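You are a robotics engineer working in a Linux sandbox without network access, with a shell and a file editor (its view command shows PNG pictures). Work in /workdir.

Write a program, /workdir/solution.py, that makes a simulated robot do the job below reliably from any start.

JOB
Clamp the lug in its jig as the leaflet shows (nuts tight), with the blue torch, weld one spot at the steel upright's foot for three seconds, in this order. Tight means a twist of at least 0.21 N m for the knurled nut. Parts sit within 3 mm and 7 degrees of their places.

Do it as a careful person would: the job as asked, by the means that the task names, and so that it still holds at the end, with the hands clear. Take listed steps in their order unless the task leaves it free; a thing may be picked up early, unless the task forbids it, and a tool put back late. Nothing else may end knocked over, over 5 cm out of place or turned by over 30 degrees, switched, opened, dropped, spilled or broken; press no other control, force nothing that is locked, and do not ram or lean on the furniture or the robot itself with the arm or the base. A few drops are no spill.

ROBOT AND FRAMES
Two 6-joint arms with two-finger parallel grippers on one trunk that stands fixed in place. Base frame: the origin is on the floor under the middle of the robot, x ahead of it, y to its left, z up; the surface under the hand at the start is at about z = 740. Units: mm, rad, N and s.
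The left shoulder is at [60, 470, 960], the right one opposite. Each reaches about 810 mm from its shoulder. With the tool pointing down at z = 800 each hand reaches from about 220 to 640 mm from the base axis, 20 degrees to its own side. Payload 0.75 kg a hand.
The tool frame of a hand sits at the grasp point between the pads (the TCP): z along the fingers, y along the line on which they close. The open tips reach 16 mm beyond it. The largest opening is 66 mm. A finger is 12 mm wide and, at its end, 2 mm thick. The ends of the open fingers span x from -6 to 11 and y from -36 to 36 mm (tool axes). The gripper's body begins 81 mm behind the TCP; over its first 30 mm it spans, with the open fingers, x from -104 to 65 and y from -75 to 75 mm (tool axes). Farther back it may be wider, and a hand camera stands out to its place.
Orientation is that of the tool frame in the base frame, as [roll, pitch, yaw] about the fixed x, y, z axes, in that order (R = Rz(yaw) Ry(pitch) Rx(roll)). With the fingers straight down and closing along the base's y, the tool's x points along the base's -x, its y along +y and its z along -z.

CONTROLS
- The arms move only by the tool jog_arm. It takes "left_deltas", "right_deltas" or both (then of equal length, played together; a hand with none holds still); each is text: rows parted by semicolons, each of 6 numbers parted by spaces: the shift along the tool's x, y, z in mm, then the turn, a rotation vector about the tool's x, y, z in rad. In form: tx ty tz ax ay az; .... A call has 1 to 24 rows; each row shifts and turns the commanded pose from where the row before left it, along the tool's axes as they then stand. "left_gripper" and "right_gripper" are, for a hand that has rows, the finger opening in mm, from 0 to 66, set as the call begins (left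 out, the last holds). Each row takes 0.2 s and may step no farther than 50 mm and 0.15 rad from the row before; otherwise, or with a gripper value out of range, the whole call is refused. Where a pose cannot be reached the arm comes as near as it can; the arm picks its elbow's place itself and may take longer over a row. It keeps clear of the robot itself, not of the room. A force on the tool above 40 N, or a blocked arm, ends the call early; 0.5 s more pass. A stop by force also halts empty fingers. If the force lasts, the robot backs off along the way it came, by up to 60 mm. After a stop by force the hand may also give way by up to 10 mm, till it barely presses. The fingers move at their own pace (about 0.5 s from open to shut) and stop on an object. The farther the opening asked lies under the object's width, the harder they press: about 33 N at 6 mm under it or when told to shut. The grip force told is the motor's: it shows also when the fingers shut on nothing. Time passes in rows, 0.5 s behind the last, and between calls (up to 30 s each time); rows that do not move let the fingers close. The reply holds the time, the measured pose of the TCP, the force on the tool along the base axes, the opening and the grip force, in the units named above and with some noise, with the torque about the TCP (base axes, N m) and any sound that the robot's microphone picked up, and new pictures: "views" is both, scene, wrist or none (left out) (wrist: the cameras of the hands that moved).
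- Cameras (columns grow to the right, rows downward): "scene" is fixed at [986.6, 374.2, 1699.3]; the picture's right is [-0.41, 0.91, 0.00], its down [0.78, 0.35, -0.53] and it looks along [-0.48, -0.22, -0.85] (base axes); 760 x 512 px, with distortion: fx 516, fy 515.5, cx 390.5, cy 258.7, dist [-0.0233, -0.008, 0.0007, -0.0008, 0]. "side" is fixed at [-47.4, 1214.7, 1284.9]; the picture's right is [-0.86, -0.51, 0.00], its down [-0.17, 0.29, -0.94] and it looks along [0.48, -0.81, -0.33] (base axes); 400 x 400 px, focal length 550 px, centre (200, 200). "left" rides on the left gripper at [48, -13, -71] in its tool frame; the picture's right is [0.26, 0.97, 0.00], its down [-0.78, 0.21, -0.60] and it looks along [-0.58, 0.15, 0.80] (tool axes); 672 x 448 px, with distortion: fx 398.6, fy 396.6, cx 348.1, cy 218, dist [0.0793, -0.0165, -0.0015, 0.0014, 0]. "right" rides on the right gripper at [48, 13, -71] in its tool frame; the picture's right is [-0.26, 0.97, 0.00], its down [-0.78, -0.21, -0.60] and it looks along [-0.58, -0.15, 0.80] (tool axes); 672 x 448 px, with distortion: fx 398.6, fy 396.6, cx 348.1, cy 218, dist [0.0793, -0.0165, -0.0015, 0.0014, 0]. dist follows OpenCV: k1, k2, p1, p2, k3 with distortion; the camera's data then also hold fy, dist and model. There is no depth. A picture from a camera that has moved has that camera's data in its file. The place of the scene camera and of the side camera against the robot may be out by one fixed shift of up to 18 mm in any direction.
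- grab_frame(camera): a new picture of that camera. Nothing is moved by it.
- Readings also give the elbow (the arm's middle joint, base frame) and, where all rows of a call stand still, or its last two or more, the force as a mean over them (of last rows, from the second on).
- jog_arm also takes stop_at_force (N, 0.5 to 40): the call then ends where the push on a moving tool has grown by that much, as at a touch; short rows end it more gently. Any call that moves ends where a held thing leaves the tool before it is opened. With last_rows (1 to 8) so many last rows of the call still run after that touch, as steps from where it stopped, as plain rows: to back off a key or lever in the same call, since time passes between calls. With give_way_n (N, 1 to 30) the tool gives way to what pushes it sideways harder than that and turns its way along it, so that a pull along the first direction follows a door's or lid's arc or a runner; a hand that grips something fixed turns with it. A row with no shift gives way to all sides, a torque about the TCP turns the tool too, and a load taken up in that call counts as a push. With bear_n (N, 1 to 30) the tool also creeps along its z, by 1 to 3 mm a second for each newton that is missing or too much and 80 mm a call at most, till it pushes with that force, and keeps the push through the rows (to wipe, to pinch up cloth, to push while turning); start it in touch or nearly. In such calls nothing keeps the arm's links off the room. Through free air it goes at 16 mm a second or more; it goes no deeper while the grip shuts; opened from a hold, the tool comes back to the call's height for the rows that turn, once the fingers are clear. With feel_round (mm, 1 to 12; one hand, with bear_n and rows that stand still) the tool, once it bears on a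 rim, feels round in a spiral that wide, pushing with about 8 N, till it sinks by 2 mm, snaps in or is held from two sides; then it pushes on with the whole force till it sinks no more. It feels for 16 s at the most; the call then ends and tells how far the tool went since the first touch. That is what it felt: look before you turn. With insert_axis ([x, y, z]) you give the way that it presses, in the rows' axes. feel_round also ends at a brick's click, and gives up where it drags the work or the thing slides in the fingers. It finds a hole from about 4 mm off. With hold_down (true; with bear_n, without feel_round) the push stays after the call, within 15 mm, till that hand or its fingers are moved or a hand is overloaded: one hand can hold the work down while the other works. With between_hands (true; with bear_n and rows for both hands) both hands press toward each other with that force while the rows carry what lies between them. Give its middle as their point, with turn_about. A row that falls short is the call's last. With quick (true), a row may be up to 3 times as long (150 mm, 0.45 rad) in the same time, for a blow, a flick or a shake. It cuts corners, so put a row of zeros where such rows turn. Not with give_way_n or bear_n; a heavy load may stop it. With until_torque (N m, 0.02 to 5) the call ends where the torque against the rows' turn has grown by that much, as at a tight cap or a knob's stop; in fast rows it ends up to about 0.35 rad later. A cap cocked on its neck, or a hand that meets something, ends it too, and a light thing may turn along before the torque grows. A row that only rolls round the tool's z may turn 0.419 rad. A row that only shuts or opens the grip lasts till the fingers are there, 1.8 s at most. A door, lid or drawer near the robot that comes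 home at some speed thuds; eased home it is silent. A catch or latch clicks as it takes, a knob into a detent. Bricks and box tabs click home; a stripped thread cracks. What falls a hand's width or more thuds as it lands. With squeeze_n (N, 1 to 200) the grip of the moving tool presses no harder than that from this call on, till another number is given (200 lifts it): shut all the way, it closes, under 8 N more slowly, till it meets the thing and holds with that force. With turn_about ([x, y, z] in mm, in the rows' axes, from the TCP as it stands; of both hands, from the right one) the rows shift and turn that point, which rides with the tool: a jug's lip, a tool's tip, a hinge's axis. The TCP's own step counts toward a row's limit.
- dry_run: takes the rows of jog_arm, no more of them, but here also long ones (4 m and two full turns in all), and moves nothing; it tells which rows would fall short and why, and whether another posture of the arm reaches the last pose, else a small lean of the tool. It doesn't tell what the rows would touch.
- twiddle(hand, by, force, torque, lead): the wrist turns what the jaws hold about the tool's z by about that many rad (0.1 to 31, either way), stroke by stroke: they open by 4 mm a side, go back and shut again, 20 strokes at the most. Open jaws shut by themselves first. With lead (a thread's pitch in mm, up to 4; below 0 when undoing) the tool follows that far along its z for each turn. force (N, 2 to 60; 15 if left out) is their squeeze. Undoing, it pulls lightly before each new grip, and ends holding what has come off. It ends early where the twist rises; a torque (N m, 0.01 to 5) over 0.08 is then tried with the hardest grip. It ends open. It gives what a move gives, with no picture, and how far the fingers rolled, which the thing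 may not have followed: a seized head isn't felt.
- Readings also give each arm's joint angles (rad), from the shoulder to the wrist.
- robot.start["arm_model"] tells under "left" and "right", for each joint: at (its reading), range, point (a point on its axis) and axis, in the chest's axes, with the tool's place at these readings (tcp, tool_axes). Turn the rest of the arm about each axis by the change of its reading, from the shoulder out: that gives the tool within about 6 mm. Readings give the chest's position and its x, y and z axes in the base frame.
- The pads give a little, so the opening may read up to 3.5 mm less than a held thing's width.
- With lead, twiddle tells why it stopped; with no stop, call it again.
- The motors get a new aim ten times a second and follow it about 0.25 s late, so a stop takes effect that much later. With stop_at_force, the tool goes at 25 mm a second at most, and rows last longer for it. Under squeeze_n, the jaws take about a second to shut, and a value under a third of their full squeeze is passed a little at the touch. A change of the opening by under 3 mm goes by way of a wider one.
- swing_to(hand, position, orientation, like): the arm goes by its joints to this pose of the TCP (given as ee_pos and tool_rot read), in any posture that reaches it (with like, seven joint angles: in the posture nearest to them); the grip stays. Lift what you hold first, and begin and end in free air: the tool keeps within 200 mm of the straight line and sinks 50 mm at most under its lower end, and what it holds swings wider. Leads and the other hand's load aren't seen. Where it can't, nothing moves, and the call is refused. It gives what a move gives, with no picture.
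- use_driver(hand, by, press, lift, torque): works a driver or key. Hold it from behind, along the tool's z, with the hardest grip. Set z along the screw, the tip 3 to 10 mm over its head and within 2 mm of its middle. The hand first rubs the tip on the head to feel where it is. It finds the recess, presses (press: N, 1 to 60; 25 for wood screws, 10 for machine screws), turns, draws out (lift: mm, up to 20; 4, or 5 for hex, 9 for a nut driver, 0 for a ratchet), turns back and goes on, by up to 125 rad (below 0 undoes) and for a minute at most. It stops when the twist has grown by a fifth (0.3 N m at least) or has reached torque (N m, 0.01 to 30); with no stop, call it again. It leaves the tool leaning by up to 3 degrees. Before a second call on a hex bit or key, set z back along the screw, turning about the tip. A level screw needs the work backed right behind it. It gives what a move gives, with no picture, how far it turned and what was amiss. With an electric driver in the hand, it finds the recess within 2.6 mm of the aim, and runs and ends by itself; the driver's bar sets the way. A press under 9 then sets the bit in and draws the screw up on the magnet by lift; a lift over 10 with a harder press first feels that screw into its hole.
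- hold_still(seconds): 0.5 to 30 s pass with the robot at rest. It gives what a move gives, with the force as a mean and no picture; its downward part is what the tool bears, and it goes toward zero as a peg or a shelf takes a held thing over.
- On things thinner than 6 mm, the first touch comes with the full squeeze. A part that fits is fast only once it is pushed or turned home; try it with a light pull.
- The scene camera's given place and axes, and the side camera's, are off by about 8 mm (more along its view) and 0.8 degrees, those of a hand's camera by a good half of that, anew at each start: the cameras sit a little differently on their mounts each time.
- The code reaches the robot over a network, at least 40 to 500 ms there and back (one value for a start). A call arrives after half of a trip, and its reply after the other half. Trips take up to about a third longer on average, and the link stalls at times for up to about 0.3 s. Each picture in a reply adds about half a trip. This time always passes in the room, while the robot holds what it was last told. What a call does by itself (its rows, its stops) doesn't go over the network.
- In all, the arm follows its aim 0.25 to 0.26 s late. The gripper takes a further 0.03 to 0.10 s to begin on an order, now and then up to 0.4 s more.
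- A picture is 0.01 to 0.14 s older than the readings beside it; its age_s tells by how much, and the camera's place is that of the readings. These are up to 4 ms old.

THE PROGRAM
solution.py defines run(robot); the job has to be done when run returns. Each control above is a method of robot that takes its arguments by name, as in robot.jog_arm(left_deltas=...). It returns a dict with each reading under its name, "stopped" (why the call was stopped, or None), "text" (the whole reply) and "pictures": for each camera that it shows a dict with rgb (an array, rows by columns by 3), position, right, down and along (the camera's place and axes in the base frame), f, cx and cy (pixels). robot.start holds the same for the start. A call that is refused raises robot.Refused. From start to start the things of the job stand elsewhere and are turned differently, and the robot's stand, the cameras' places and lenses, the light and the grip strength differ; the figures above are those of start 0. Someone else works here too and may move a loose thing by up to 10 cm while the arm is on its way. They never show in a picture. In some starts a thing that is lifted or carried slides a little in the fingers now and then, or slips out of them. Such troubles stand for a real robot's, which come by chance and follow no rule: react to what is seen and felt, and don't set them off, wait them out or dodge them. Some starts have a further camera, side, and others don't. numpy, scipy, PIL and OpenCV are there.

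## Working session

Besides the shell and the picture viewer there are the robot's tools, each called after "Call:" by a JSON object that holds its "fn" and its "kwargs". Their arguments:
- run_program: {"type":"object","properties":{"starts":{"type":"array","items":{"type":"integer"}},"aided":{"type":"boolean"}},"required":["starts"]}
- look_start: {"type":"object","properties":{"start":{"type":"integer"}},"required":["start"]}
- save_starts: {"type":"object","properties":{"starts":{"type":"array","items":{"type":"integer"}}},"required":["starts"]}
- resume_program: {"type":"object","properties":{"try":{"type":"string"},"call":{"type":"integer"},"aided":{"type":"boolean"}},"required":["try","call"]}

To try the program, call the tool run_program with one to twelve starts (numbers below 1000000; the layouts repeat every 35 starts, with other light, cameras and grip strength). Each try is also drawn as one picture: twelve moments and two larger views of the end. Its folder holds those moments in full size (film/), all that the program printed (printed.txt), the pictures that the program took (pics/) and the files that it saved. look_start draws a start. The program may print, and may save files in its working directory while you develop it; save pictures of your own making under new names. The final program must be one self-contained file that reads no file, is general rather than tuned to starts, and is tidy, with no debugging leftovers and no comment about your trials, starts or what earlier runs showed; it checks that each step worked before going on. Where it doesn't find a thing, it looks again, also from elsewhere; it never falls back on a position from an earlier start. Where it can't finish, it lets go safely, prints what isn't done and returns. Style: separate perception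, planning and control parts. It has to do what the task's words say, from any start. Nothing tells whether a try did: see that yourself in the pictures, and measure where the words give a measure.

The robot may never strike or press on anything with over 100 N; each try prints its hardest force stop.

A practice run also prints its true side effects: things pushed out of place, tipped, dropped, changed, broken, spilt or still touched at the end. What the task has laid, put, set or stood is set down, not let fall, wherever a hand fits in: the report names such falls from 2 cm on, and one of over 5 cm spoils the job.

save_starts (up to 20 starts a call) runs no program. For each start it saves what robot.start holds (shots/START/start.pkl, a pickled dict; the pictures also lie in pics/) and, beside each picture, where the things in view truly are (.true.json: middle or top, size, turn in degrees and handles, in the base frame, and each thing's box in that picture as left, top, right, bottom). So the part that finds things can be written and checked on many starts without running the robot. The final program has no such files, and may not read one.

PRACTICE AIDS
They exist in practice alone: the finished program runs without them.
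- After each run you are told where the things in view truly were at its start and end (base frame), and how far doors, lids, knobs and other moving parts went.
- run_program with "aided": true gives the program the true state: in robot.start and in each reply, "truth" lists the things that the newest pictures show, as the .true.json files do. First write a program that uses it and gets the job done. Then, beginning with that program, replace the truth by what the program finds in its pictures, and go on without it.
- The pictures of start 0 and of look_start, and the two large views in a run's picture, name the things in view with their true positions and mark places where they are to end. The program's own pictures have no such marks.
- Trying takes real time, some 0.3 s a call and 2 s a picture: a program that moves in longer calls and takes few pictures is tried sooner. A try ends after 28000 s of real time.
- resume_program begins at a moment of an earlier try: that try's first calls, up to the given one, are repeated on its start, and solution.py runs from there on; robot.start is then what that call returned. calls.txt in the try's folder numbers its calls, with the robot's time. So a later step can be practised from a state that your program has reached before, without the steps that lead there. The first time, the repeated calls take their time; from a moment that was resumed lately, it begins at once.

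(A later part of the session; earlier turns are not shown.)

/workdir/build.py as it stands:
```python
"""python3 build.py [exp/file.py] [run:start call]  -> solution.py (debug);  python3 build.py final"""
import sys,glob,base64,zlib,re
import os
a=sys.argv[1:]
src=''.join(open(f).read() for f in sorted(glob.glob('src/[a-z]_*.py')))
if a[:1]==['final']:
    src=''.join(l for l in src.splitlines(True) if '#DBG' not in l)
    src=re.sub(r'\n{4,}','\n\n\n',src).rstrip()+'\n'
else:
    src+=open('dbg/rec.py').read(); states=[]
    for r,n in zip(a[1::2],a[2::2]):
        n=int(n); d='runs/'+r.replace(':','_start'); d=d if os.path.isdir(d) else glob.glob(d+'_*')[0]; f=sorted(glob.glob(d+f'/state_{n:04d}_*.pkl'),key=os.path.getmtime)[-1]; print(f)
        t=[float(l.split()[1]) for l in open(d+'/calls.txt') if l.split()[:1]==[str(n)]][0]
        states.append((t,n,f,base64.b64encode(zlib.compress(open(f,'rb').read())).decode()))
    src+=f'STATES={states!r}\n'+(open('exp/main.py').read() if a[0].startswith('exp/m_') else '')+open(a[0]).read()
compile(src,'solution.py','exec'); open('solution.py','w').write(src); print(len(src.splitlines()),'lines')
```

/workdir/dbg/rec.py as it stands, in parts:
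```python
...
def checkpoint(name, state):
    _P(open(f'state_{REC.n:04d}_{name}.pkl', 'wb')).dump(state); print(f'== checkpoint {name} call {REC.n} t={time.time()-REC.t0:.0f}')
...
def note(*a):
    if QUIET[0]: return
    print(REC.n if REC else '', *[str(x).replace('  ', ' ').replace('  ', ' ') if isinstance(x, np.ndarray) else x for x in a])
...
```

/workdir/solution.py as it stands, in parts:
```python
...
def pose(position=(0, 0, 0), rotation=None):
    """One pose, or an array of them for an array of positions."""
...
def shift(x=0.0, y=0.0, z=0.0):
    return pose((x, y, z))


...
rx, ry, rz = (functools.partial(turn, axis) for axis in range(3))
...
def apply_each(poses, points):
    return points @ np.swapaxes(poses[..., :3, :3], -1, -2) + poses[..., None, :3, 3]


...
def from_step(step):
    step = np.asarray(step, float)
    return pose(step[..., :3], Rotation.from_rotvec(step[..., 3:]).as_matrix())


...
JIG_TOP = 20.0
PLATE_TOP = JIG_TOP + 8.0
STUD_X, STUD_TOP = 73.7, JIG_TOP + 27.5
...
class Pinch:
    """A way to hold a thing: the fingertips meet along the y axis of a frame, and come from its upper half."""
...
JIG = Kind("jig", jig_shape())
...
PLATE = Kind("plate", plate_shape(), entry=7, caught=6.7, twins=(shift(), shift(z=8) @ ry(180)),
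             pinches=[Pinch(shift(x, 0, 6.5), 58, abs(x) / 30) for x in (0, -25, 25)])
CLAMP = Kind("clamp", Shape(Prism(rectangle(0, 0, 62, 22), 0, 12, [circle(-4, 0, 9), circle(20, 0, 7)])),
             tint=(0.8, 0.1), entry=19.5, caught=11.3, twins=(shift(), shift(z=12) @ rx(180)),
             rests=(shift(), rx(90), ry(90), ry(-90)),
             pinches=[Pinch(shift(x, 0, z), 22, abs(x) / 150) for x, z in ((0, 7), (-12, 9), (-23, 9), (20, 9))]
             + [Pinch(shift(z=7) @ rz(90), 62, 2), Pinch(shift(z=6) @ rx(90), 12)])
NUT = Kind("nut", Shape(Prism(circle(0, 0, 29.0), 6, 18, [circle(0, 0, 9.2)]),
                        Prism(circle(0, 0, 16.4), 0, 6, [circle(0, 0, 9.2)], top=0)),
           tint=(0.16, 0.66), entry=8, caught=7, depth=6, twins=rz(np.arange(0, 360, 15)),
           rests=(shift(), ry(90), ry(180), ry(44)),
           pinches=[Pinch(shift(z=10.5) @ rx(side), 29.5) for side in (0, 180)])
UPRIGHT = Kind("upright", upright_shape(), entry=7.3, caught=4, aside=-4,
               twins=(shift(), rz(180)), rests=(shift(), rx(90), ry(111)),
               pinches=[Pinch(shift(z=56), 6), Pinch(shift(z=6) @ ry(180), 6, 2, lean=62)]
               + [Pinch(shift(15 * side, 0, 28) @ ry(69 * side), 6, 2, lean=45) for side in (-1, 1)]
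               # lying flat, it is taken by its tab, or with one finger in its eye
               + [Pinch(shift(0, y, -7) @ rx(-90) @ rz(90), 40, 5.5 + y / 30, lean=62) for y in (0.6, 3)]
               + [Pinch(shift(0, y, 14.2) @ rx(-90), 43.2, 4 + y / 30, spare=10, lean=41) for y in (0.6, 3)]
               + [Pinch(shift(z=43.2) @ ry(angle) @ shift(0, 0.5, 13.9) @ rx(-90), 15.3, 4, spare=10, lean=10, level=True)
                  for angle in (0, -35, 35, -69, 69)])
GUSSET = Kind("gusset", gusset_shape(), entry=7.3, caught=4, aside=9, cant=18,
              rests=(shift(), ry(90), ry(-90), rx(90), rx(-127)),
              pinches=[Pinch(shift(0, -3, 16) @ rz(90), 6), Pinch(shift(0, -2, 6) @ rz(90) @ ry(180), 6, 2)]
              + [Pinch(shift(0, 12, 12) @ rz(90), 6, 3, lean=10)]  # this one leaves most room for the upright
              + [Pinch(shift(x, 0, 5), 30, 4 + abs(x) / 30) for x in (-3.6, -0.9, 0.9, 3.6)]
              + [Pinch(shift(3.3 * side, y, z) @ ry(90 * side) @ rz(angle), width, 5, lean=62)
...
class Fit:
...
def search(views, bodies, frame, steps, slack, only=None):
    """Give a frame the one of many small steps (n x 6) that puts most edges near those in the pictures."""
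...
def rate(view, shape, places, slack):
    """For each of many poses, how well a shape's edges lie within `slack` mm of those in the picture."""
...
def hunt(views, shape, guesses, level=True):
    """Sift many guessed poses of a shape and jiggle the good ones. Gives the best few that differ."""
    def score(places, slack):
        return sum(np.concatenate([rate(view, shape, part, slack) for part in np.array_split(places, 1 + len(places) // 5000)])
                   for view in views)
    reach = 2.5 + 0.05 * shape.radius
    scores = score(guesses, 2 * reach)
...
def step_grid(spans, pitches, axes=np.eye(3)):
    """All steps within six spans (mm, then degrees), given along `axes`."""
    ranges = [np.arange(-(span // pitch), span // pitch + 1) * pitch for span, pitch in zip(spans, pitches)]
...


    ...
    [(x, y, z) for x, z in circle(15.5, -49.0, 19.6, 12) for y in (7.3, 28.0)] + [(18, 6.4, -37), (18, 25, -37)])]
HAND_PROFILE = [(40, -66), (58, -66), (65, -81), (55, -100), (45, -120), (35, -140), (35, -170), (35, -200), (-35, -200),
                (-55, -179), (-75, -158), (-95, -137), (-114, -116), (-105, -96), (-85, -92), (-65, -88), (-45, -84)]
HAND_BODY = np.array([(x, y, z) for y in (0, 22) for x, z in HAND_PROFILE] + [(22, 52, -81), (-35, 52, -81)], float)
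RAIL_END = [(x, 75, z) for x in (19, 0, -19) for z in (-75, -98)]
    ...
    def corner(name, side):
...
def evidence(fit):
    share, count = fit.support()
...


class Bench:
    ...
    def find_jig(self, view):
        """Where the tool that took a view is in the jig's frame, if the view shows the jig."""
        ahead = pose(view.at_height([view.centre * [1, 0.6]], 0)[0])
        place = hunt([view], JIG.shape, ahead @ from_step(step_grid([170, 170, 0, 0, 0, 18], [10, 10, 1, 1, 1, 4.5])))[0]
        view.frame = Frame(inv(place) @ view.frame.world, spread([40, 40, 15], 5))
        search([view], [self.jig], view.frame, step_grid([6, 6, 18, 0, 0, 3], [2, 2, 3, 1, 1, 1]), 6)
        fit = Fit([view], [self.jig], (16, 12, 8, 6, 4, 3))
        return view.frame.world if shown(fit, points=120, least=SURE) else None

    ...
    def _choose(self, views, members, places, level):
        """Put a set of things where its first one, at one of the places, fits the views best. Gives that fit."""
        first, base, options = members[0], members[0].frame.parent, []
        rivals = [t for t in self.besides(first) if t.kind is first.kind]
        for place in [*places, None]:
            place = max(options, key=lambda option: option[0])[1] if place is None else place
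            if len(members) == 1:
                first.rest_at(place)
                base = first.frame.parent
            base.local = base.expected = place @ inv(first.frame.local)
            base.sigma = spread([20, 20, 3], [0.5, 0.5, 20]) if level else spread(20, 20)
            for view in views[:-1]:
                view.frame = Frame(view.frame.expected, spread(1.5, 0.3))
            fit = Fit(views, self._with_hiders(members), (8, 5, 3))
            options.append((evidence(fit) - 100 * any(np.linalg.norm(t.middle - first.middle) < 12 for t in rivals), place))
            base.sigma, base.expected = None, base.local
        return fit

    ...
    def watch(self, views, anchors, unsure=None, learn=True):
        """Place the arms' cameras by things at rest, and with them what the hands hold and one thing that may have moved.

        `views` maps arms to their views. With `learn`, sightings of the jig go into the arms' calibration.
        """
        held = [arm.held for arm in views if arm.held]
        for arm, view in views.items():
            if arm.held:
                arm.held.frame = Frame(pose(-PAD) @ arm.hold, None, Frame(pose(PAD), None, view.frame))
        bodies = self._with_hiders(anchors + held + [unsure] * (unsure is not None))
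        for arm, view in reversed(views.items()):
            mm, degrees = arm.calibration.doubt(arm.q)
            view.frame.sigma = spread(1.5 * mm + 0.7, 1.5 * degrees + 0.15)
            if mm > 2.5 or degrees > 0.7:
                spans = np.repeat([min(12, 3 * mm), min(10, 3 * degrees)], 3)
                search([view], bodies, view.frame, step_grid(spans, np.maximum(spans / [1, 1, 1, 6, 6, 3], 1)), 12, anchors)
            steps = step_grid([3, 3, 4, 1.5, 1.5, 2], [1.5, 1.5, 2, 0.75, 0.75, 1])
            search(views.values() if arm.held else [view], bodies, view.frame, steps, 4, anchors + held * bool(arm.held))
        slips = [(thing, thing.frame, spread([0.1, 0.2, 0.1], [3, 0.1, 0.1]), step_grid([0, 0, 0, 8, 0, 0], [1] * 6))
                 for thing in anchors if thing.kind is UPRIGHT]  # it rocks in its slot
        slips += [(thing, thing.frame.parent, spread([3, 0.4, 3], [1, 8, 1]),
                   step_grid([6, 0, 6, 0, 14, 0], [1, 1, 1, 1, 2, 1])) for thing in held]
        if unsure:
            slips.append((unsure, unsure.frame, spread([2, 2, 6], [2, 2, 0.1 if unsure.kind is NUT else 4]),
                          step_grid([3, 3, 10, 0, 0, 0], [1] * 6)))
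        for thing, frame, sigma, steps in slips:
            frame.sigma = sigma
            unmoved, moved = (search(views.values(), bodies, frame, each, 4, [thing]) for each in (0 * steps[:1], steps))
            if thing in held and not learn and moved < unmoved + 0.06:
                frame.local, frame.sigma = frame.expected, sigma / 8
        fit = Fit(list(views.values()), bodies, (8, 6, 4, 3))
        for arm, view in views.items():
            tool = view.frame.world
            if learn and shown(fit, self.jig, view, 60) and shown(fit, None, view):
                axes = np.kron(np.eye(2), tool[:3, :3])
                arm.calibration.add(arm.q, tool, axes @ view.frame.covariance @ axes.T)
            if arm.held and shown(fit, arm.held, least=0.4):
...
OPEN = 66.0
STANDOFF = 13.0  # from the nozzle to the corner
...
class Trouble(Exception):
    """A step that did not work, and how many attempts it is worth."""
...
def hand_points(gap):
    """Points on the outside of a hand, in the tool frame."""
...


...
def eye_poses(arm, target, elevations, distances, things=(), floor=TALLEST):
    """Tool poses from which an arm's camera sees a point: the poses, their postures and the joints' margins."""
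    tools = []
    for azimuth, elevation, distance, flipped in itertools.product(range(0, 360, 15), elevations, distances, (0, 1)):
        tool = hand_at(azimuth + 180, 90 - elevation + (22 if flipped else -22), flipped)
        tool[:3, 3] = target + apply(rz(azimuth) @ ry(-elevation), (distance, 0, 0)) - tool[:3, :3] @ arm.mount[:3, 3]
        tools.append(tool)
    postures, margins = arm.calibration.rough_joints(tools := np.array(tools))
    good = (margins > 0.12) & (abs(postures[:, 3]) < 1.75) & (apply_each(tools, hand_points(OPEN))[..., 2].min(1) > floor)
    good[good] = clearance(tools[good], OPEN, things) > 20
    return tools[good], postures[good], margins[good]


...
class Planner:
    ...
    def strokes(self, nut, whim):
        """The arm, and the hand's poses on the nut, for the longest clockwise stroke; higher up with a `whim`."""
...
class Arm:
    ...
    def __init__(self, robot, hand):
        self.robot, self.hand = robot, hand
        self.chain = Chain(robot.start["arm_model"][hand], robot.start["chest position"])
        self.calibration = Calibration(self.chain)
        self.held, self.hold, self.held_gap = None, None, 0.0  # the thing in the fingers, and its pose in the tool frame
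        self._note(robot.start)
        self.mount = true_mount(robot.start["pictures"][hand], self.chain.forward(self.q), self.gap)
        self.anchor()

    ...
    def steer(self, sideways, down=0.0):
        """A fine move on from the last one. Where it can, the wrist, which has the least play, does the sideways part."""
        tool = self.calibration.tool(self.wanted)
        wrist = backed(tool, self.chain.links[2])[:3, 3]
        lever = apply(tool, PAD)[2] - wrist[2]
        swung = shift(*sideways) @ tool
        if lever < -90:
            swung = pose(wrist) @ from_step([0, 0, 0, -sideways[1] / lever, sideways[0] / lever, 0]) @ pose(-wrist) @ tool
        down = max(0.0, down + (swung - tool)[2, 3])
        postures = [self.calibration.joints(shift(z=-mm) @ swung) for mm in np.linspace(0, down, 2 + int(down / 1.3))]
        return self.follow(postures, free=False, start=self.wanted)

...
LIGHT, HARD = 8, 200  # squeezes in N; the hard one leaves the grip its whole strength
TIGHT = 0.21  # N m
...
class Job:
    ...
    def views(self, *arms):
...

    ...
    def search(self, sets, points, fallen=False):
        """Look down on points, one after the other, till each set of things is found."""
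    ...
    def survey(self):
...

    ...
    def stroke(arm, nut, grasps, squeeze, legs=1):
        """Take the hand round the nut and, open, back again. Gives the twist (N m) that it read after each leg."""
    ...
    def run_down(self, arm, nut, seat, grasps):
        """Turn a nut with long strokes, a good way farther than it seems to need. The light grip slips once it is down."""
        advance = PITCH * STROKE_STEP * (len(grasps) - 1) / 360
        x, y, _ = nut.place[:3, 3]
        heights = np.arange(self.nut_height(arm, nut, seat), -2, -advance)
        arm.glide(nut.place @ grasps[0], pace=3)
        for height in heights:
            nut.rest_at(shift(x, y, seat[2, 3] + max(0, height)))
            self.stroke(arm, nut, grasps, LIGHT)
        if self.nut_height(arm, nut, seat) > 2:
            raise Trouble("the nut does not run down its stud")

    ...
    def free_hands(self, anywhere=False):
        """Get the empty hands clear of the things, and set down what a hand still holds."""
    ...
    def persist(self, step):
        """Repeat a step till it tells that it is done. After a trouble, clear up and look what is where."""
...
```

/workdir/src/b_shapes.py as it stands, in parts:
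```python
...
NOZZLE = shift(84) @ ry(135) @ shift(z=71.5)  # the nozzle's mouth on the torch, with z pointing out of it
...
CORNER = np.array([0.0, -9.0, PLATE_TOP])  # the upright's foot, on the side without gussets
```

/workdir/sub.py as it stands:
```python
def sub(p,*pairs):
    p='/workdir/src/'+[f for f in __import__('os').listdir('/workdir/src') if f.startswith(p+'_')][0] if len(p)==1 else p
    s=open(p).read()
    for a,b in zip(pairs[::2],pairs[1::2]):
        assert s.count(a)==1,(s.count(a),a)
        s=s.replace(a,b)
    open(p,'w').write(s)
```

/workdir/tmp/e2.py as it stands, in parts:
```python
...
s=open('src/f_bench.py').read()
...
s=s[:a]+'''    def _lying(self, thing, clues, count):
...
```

```bash
cd /workdir; cat > tmp/x.py <<'EOF'
from sub import sub
sub('b', '''               + [Pinch(shift(z=43.2) @ ry(angle) @ shift(0, 0.5, 13.9) @ rx(-90), 15.3, 4, spare=10, lean=10, level=True)
                  for angle in (0, -35, 35, -69, 69)])''',
'''               + [Pinch(shift(z=43.2) @ ry(angle) @ shift(0, 0.5, 13.9) @ rx(-90), 15.3, 4,
                        spare=10, lean=10, level=True) for angle in (0, -35, 35, -69, 69)])''')
sub('c', '''        return sum(np.concatenate([rate(view, shape, part, slack) for part in np.array_split(places, 1 + len(places) // 5000)])
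                   for view in views)
''', '''        batches = np.array_split(places, 1 + len(places) // 5000)
        return sum(np.concatenate([rate(view, shape, batch, slack) for batch in batches]) for view in views)

''')
sub('d', '''HAND_PROFILE = [(40, -66), (58, -66), (65, -81), (55, -100), (45, -120), (35, -140), (35, -170), (35, -200), (-35, -200),
                (-55, -179), (-75, -158), (-95, -137), (-114, -116), (-105, -96), (-85, -92), (-65, -88), (-45, -84)]''',
'''HAND_PROFILE = [(40, -66), (58, -66), (65, -81), (55, -100), (45, -120), (35, -140), (35, -170), (35, -200),
                (-35, -200), (-55, -179), (-75, -158), (-95, -137), (-114, -116), (-105, -96), (-85, -92),
                (-65, -88), (-45, -84)]''')
sub('f', '''        place = hunt([view], JIG.shape, ahead @ from_step(step_grid([170, 170, 0, 0, 0, 18], [10, 10, 1, 1, 1, 4.5])))[0]
''', '''        guesses = ahead @ from_step(step_grid([170, 170, 0, 0, 0, 18], [10, 10, 1, 1, 1, 4.5]))
        place = hunt([view], JIG.shape, guesses)[0]
''', '''            options.append((evidence(fit) - 100 * any(np.linalg.norm(t.middle - first.middle) < 12 for t in rivals), place))
''', '''            taken = any(np.linalg.norm(rival.middle - first.middle) < 12 for rival in rivals)
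            options.append((evidence(fit) - 100 * taken, place))
''', '''"""Place the arms' cameras by things at rest, and with them what the hands hold and one thing that may have moved.
''', '''"""Place the arms' cameras by things at rest, and with them what the hands hold and a thing that may have moved.
''', '''                search([view], bodies, view.frame, step_grid(spans, np.maximum(spans / [1, 1, 1, 6, 6, 3], 1)), 12, anchors)
''', '''                pitches = np.maximum(spans / [1, 1, 1, 6, 6, 3], 1)
                search([view], bodies, view.frame, step_grid(spans, pitches), 12, anchors)
''', '''            search(views.values() if arm.held else [view], bodies, view.frame, steps, 4, anchors + held * bool(arm.held))
''', '''            telling, marks = (views.values(), anchors + held) if arm.held else ([view], anchors)
            search(telling, bodies, view.frame, steps, 4, marks)
''', '''            unmoved, moved = (search(views.values(), bodies, frame, each, 4, [thing]) for each in (0 * steps[:1], steps))
''', '''            unmoved = search(views.values(), bodies, frame, np.zeros((1, 6)), 4, [thing])
            moved = search(views.values(), bodies, frame, steps, 4, [thing])
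''')
sub('g', '''    good = (margins > 0.12) & (abs(postures[:, 3]) < 1.75) & (apply_each(tools, hand_points(OPEN))[..., 2].min(1) > floor)
''', '''    lowest = apply_each(tools, hand_points(OPEN))[..., 2].min(1)
    good = (margins > 0.12) & (abs(postures[:, 3]) < 1.75) & (lowest > floor)
''')
sub('h', '''        self.held, self.hold, self.held_gap = None, None, 0.0  # the thing in the fingers, and its pose in the tool frame
''', '''        self.held, self.hold, self.held_gap = None, None, 0.0  # the thing in the fingers and its pose in the tool frame
''', '''"""A fine move on from the last one. Where it can, the wrist, which has the least play, does the sideways part."""''',
'''"""A fine move on from the last one. The wrist has the least play, so it does the sideways part if it can."""''',
'''            swung = pose(wrist) @ from_step([0, 0, 0, -sideways[1] / lever, sideways[0] / lever, 0]) @ pose(-wrist) @ tool
''', '''            bend = from_step([0, 0, 0, -sideways[1] / lever, sideways[0] / lever, 0])
            swung = pose(wrist) @ bend @ pose(-wrist) @ tool
''')
sub('j', '''"""Turn a nut with long strokes, a good way farther than it seems to need. The light grip slips once it is down."""''',
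'''"""Turn a nut with long strokes, well farther than it seems to need. The light grip slips once it is down."""''')
EOF
python3 - < tmp/x.py
cat > src/z_run.py <<'EOF'


def run(robot):
    job = Job(robot)
    steps = job.steps()
    try:
        job.survey()
        while steps:
            job.persist(steps[0][1])
            print(f"Done: {steps.pop(0)[0]}.")
    except Exception as trouble:
        print(f"Stopped: {trouble}. Not done: {'; '.join(name for name, _ in steps)}.")
    for anywhere in (False, True):
        try:
            return job.free_hands(anywhere)
        except Exception as trouble:
            print(f"The hands are not clear yet: {trouble}.")
EOF
cat > tmp/x.py <<'EOF'
from sub import sub
sub('j', '''                note("TROUBLE", trouble); checkpoint("trouble", self)  #DBG
''', '''                note("TROUBLE", trouble); checkpoint("trouble", self)  #DBG
                print(f"Trouble: {trouble}.")
''', '''        fitting = [(f"tighten a {kind.name}" if kind is NUT else f"seat a {kind.name}",
                    functools.partial(self.install, kind, seat)) for kind, seat in LEAFLET]
        refitting = [(f"re{name} if it has shifted", step) for name, step in fitting[-3:]]
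''', '''        fitting = [(name, functools.partial(self.install, kind, seat)) for name, kind, seat in LEAFLET]
        refitting = [(f"re{name} if it has shifted", step) for name, step in fitting[-3:]]
''')
sub('b', '''# The leaflet: each part and its seat on the jig, in order.
LEAFLET = [(PLATE, shift(z=JIG_TOP)),
           (CLAMP, shift(STUD_X + 4, 0, PLATE_TOP)), (CLAMP, rz(180) @ shift(STUD_X + 4, 0, PLATE_TOP)),
           (NUT, shift(STUD_X, 0, PLATE_TOP + 12)), (NUT, shift(-STUD_X, 0, PLATE_TOP + 12)),
           (UPRIGHT, shift(0, -6, PLATE_TOP)),
           (GUSSET, shift(25, 12.3, PLATE_TOP)), (GUSSET, shift(-25, 12.3, PLATE_TOP))]
''', '''# The leaflet's steps in their order, each with its part and that part's seat on the jig.
LEAFLET = [("seat the plate", PLATE, shift(z=JIG_TOP)),
           ("seat the far clamp", CLAMP, shift(STUD_X + 4, 0, PLATE_TOP)),
           ("seat the near clamp", CLAMP, rz(180) @ shift(STUD_X + 4, 0, PLATE_TOP)),
           ("tighten the far nut", NUT, shift(STUD_X, 0, PLATE_TOP + 12)),
           ("tighten the near nut", NUT, shift(-STUD_X, 0, PLATE_TOP + 12)),
           ("seat the upright", UPRIGHT, shift(0, -6, PLATE_TOP)),
           ("seat the far gusset", GUSSET, shift(25, 12.3, PLATE_TOP)),
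           ("seat the near gusset", GUSSET, shift(-25, 12.3, PLATE_TOP))]
''')
EOF
python3 - < tmp/x.py; grep -n "LEAFLET" src/*.py dbg/*.py exp/*.py tmp/plan.py | cut -c1-170; python3 build.py final; awk 'length>120' solution.py | wc -l; python3 -c "import solution"; grep -n -B3 -A3 "^# =====" solution.py | grep -A2 -B4 "# [A-Z]" | cut -c1-100 | head -120
```

```text
src/b_shapes.py:157:LEAFLET = [("seat the plate", PLATE, shift(z=JIG_TOP)),
src/j_job.py:502:        fitting = [(name, functools.partial(self.install, kind, seat)) for name, kind, seat in LEAFLET]
tmp/plan.py:5:    for kind,seat in LEAFLET:
2349 lines
0
16-CHANCE = np.random.default_rng(0)
17-
18-
19:# ======================================================================================
20-# Geometry: poses are 4 x 4 matrices, lengths are in mm
21:# ======================================================================================
22-
--
178-        """The pose with this attitude in which the shape touches the table, with its middle ove
179-        return shift(*-apply(attitude, self.middle)[:2], -apply(attitude, self.corners)[:, 2].mi
180-
181:# ======================================================================================
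182-# The things of the job. Each frame has z up and its origin on the face that the thing rests on.
183:# ======================================================================================
184-
--
345-CORNER = np.array([0.0, -9.0, PLATE_TOP])  # the upright's foot, on the side without gussets
346-
347-
348:# ======================================================================================
349-# Perception: fitting the shapes' edges to pictures
350:# ======================================================================================
351-
--
672-    return np.c_[grid[:, :3] @ axes.T, np.radians(grid[:, 3:]) @ axes.T]
673-
674-
675:# ======================================================================================
676-# Perception: the hands in the pictures
677:# ======================================================================================
678-
679-PAD = np.array([3.0, 0.0, 14.0])  # where the fingertips pinch, in the tool frame
680-# Corners of the finger on the tool's +y side, with the gripper shut (tool frame).
--
741-    return max(options, key=lambda option: option[1])[0]
742-
743-
744:# ======================================================================================
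745-# Perception: where an arm truly is
746:# ======================================================================================
747-
--
890-        return np.min([self.rough_joints(tool)[1] for tool in tools], 0)
891-
892-
893:# ======================================================================================
894-# Perception: the things on the table
895:# ======================================================================================
896-
--
1205-        return fit
1206-
1207-
1208:# ======================================================================================
1209-# Planning: hand poses and the room around them
1210:# ======================================================================================
1211-
--
1337-    return tools[good], postures[good], margins[good]
1338-
1339-
1340:# ======================================================================================
1341-# Planning: the steps of the job
1342:# ======================================================================================
1343-
--
1662-    return [point[:2], *circle(*point[:2], 150, 4), *sorted(sweep(1), key=lambda xy: np.linalg.
1663-
1664-
1665:# ======================================================================================
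1666-# Control: one arm
1667:# ======================================================================================
1668-
--
1847-        self.grip(OPEN, rows=1)
1848-
1849-
1850:# ======================================================================================
1851-# Control: the job
1852:# ======================================================================================
1853-
1854-LIGHT, HARD = 8, 200  # squeezes in N; the hard one leaves the grip its whole strength
1855-TIGHT = 0.21  # N m
```

```bash
cd /workdir; cat > tmp/x.py <<'EOF'
from sub import sub
sub('j', '''        idle, firm = (stroke(0) + stroke(0)) / 2, 0
        for _ in range(24):
            firm += max(stroke(HARD) - idle) > TIGHT
            if firm == 4:
                break
        if not firm:
            raise Trouble("the nut does not get tight")
''', '''        idle, twists = (stroke(0) + stroke(0)) / 2, []
        while len(twists) < 24 and sum(twist > TIGHT for twist in twists) < 4:
            twists.append(max(stroke(HARD) - idle))
        if max(twists) <= TIGHT:
            raise Trouble("the nut does not get tight")
        print(f"The nut met a twist of {max(twists):.2f} N m in {len(twists)} hard strokes.")
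''', '''            note("held", arm.time - began)  #DBG
''', '''                print(f"The trigger was held for {arm.time - began:.1f} s.")
''', '''            if abs(np.linalg.norm((torch.place @ NOZZLE)[:3, 3] - CORNER) - STANDOFF) > 5.5:
                raise Trouble("the nozzle is not at the corner")
''', '''            standoff = np.linalg.norm((torch.place @ NOZZLE)[:3, 3] - CORNER)
            if abs(standoff - STANDOFF) > 5.5:
                raise Trouble("the nozzle is not at the corner")
            print(f"The nozzle is {standoff:.0f} mm from the corner.")
''')
EOF
python3 - < tmp/x.py; sed -i 's/for kind,seat in LEAFLET/for _,kind,seat in LEAFLET/' tmp/plan.py; sed -i '1i\\' src/b_shapes.py; python3 build.py final; sed -n 176,184p solution.py; python3 -c "import solution"; cp -r src src_v1; cp solution.py final_v1.py
```

```text
2352 lines

    def resting(self, attitude):
        """The pose with this attitude in which the shape touches the table, with its middle over the origin."""
        return shift(*-apply(attitude, self.middle)[:2], -apply(attitude, self.corners)[:, 2].min()) @ attitude


# ======================================================================================
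# The things of the job. Each frame has z up and its origin on the face that the thing rests on.
# ======================================================================================
```

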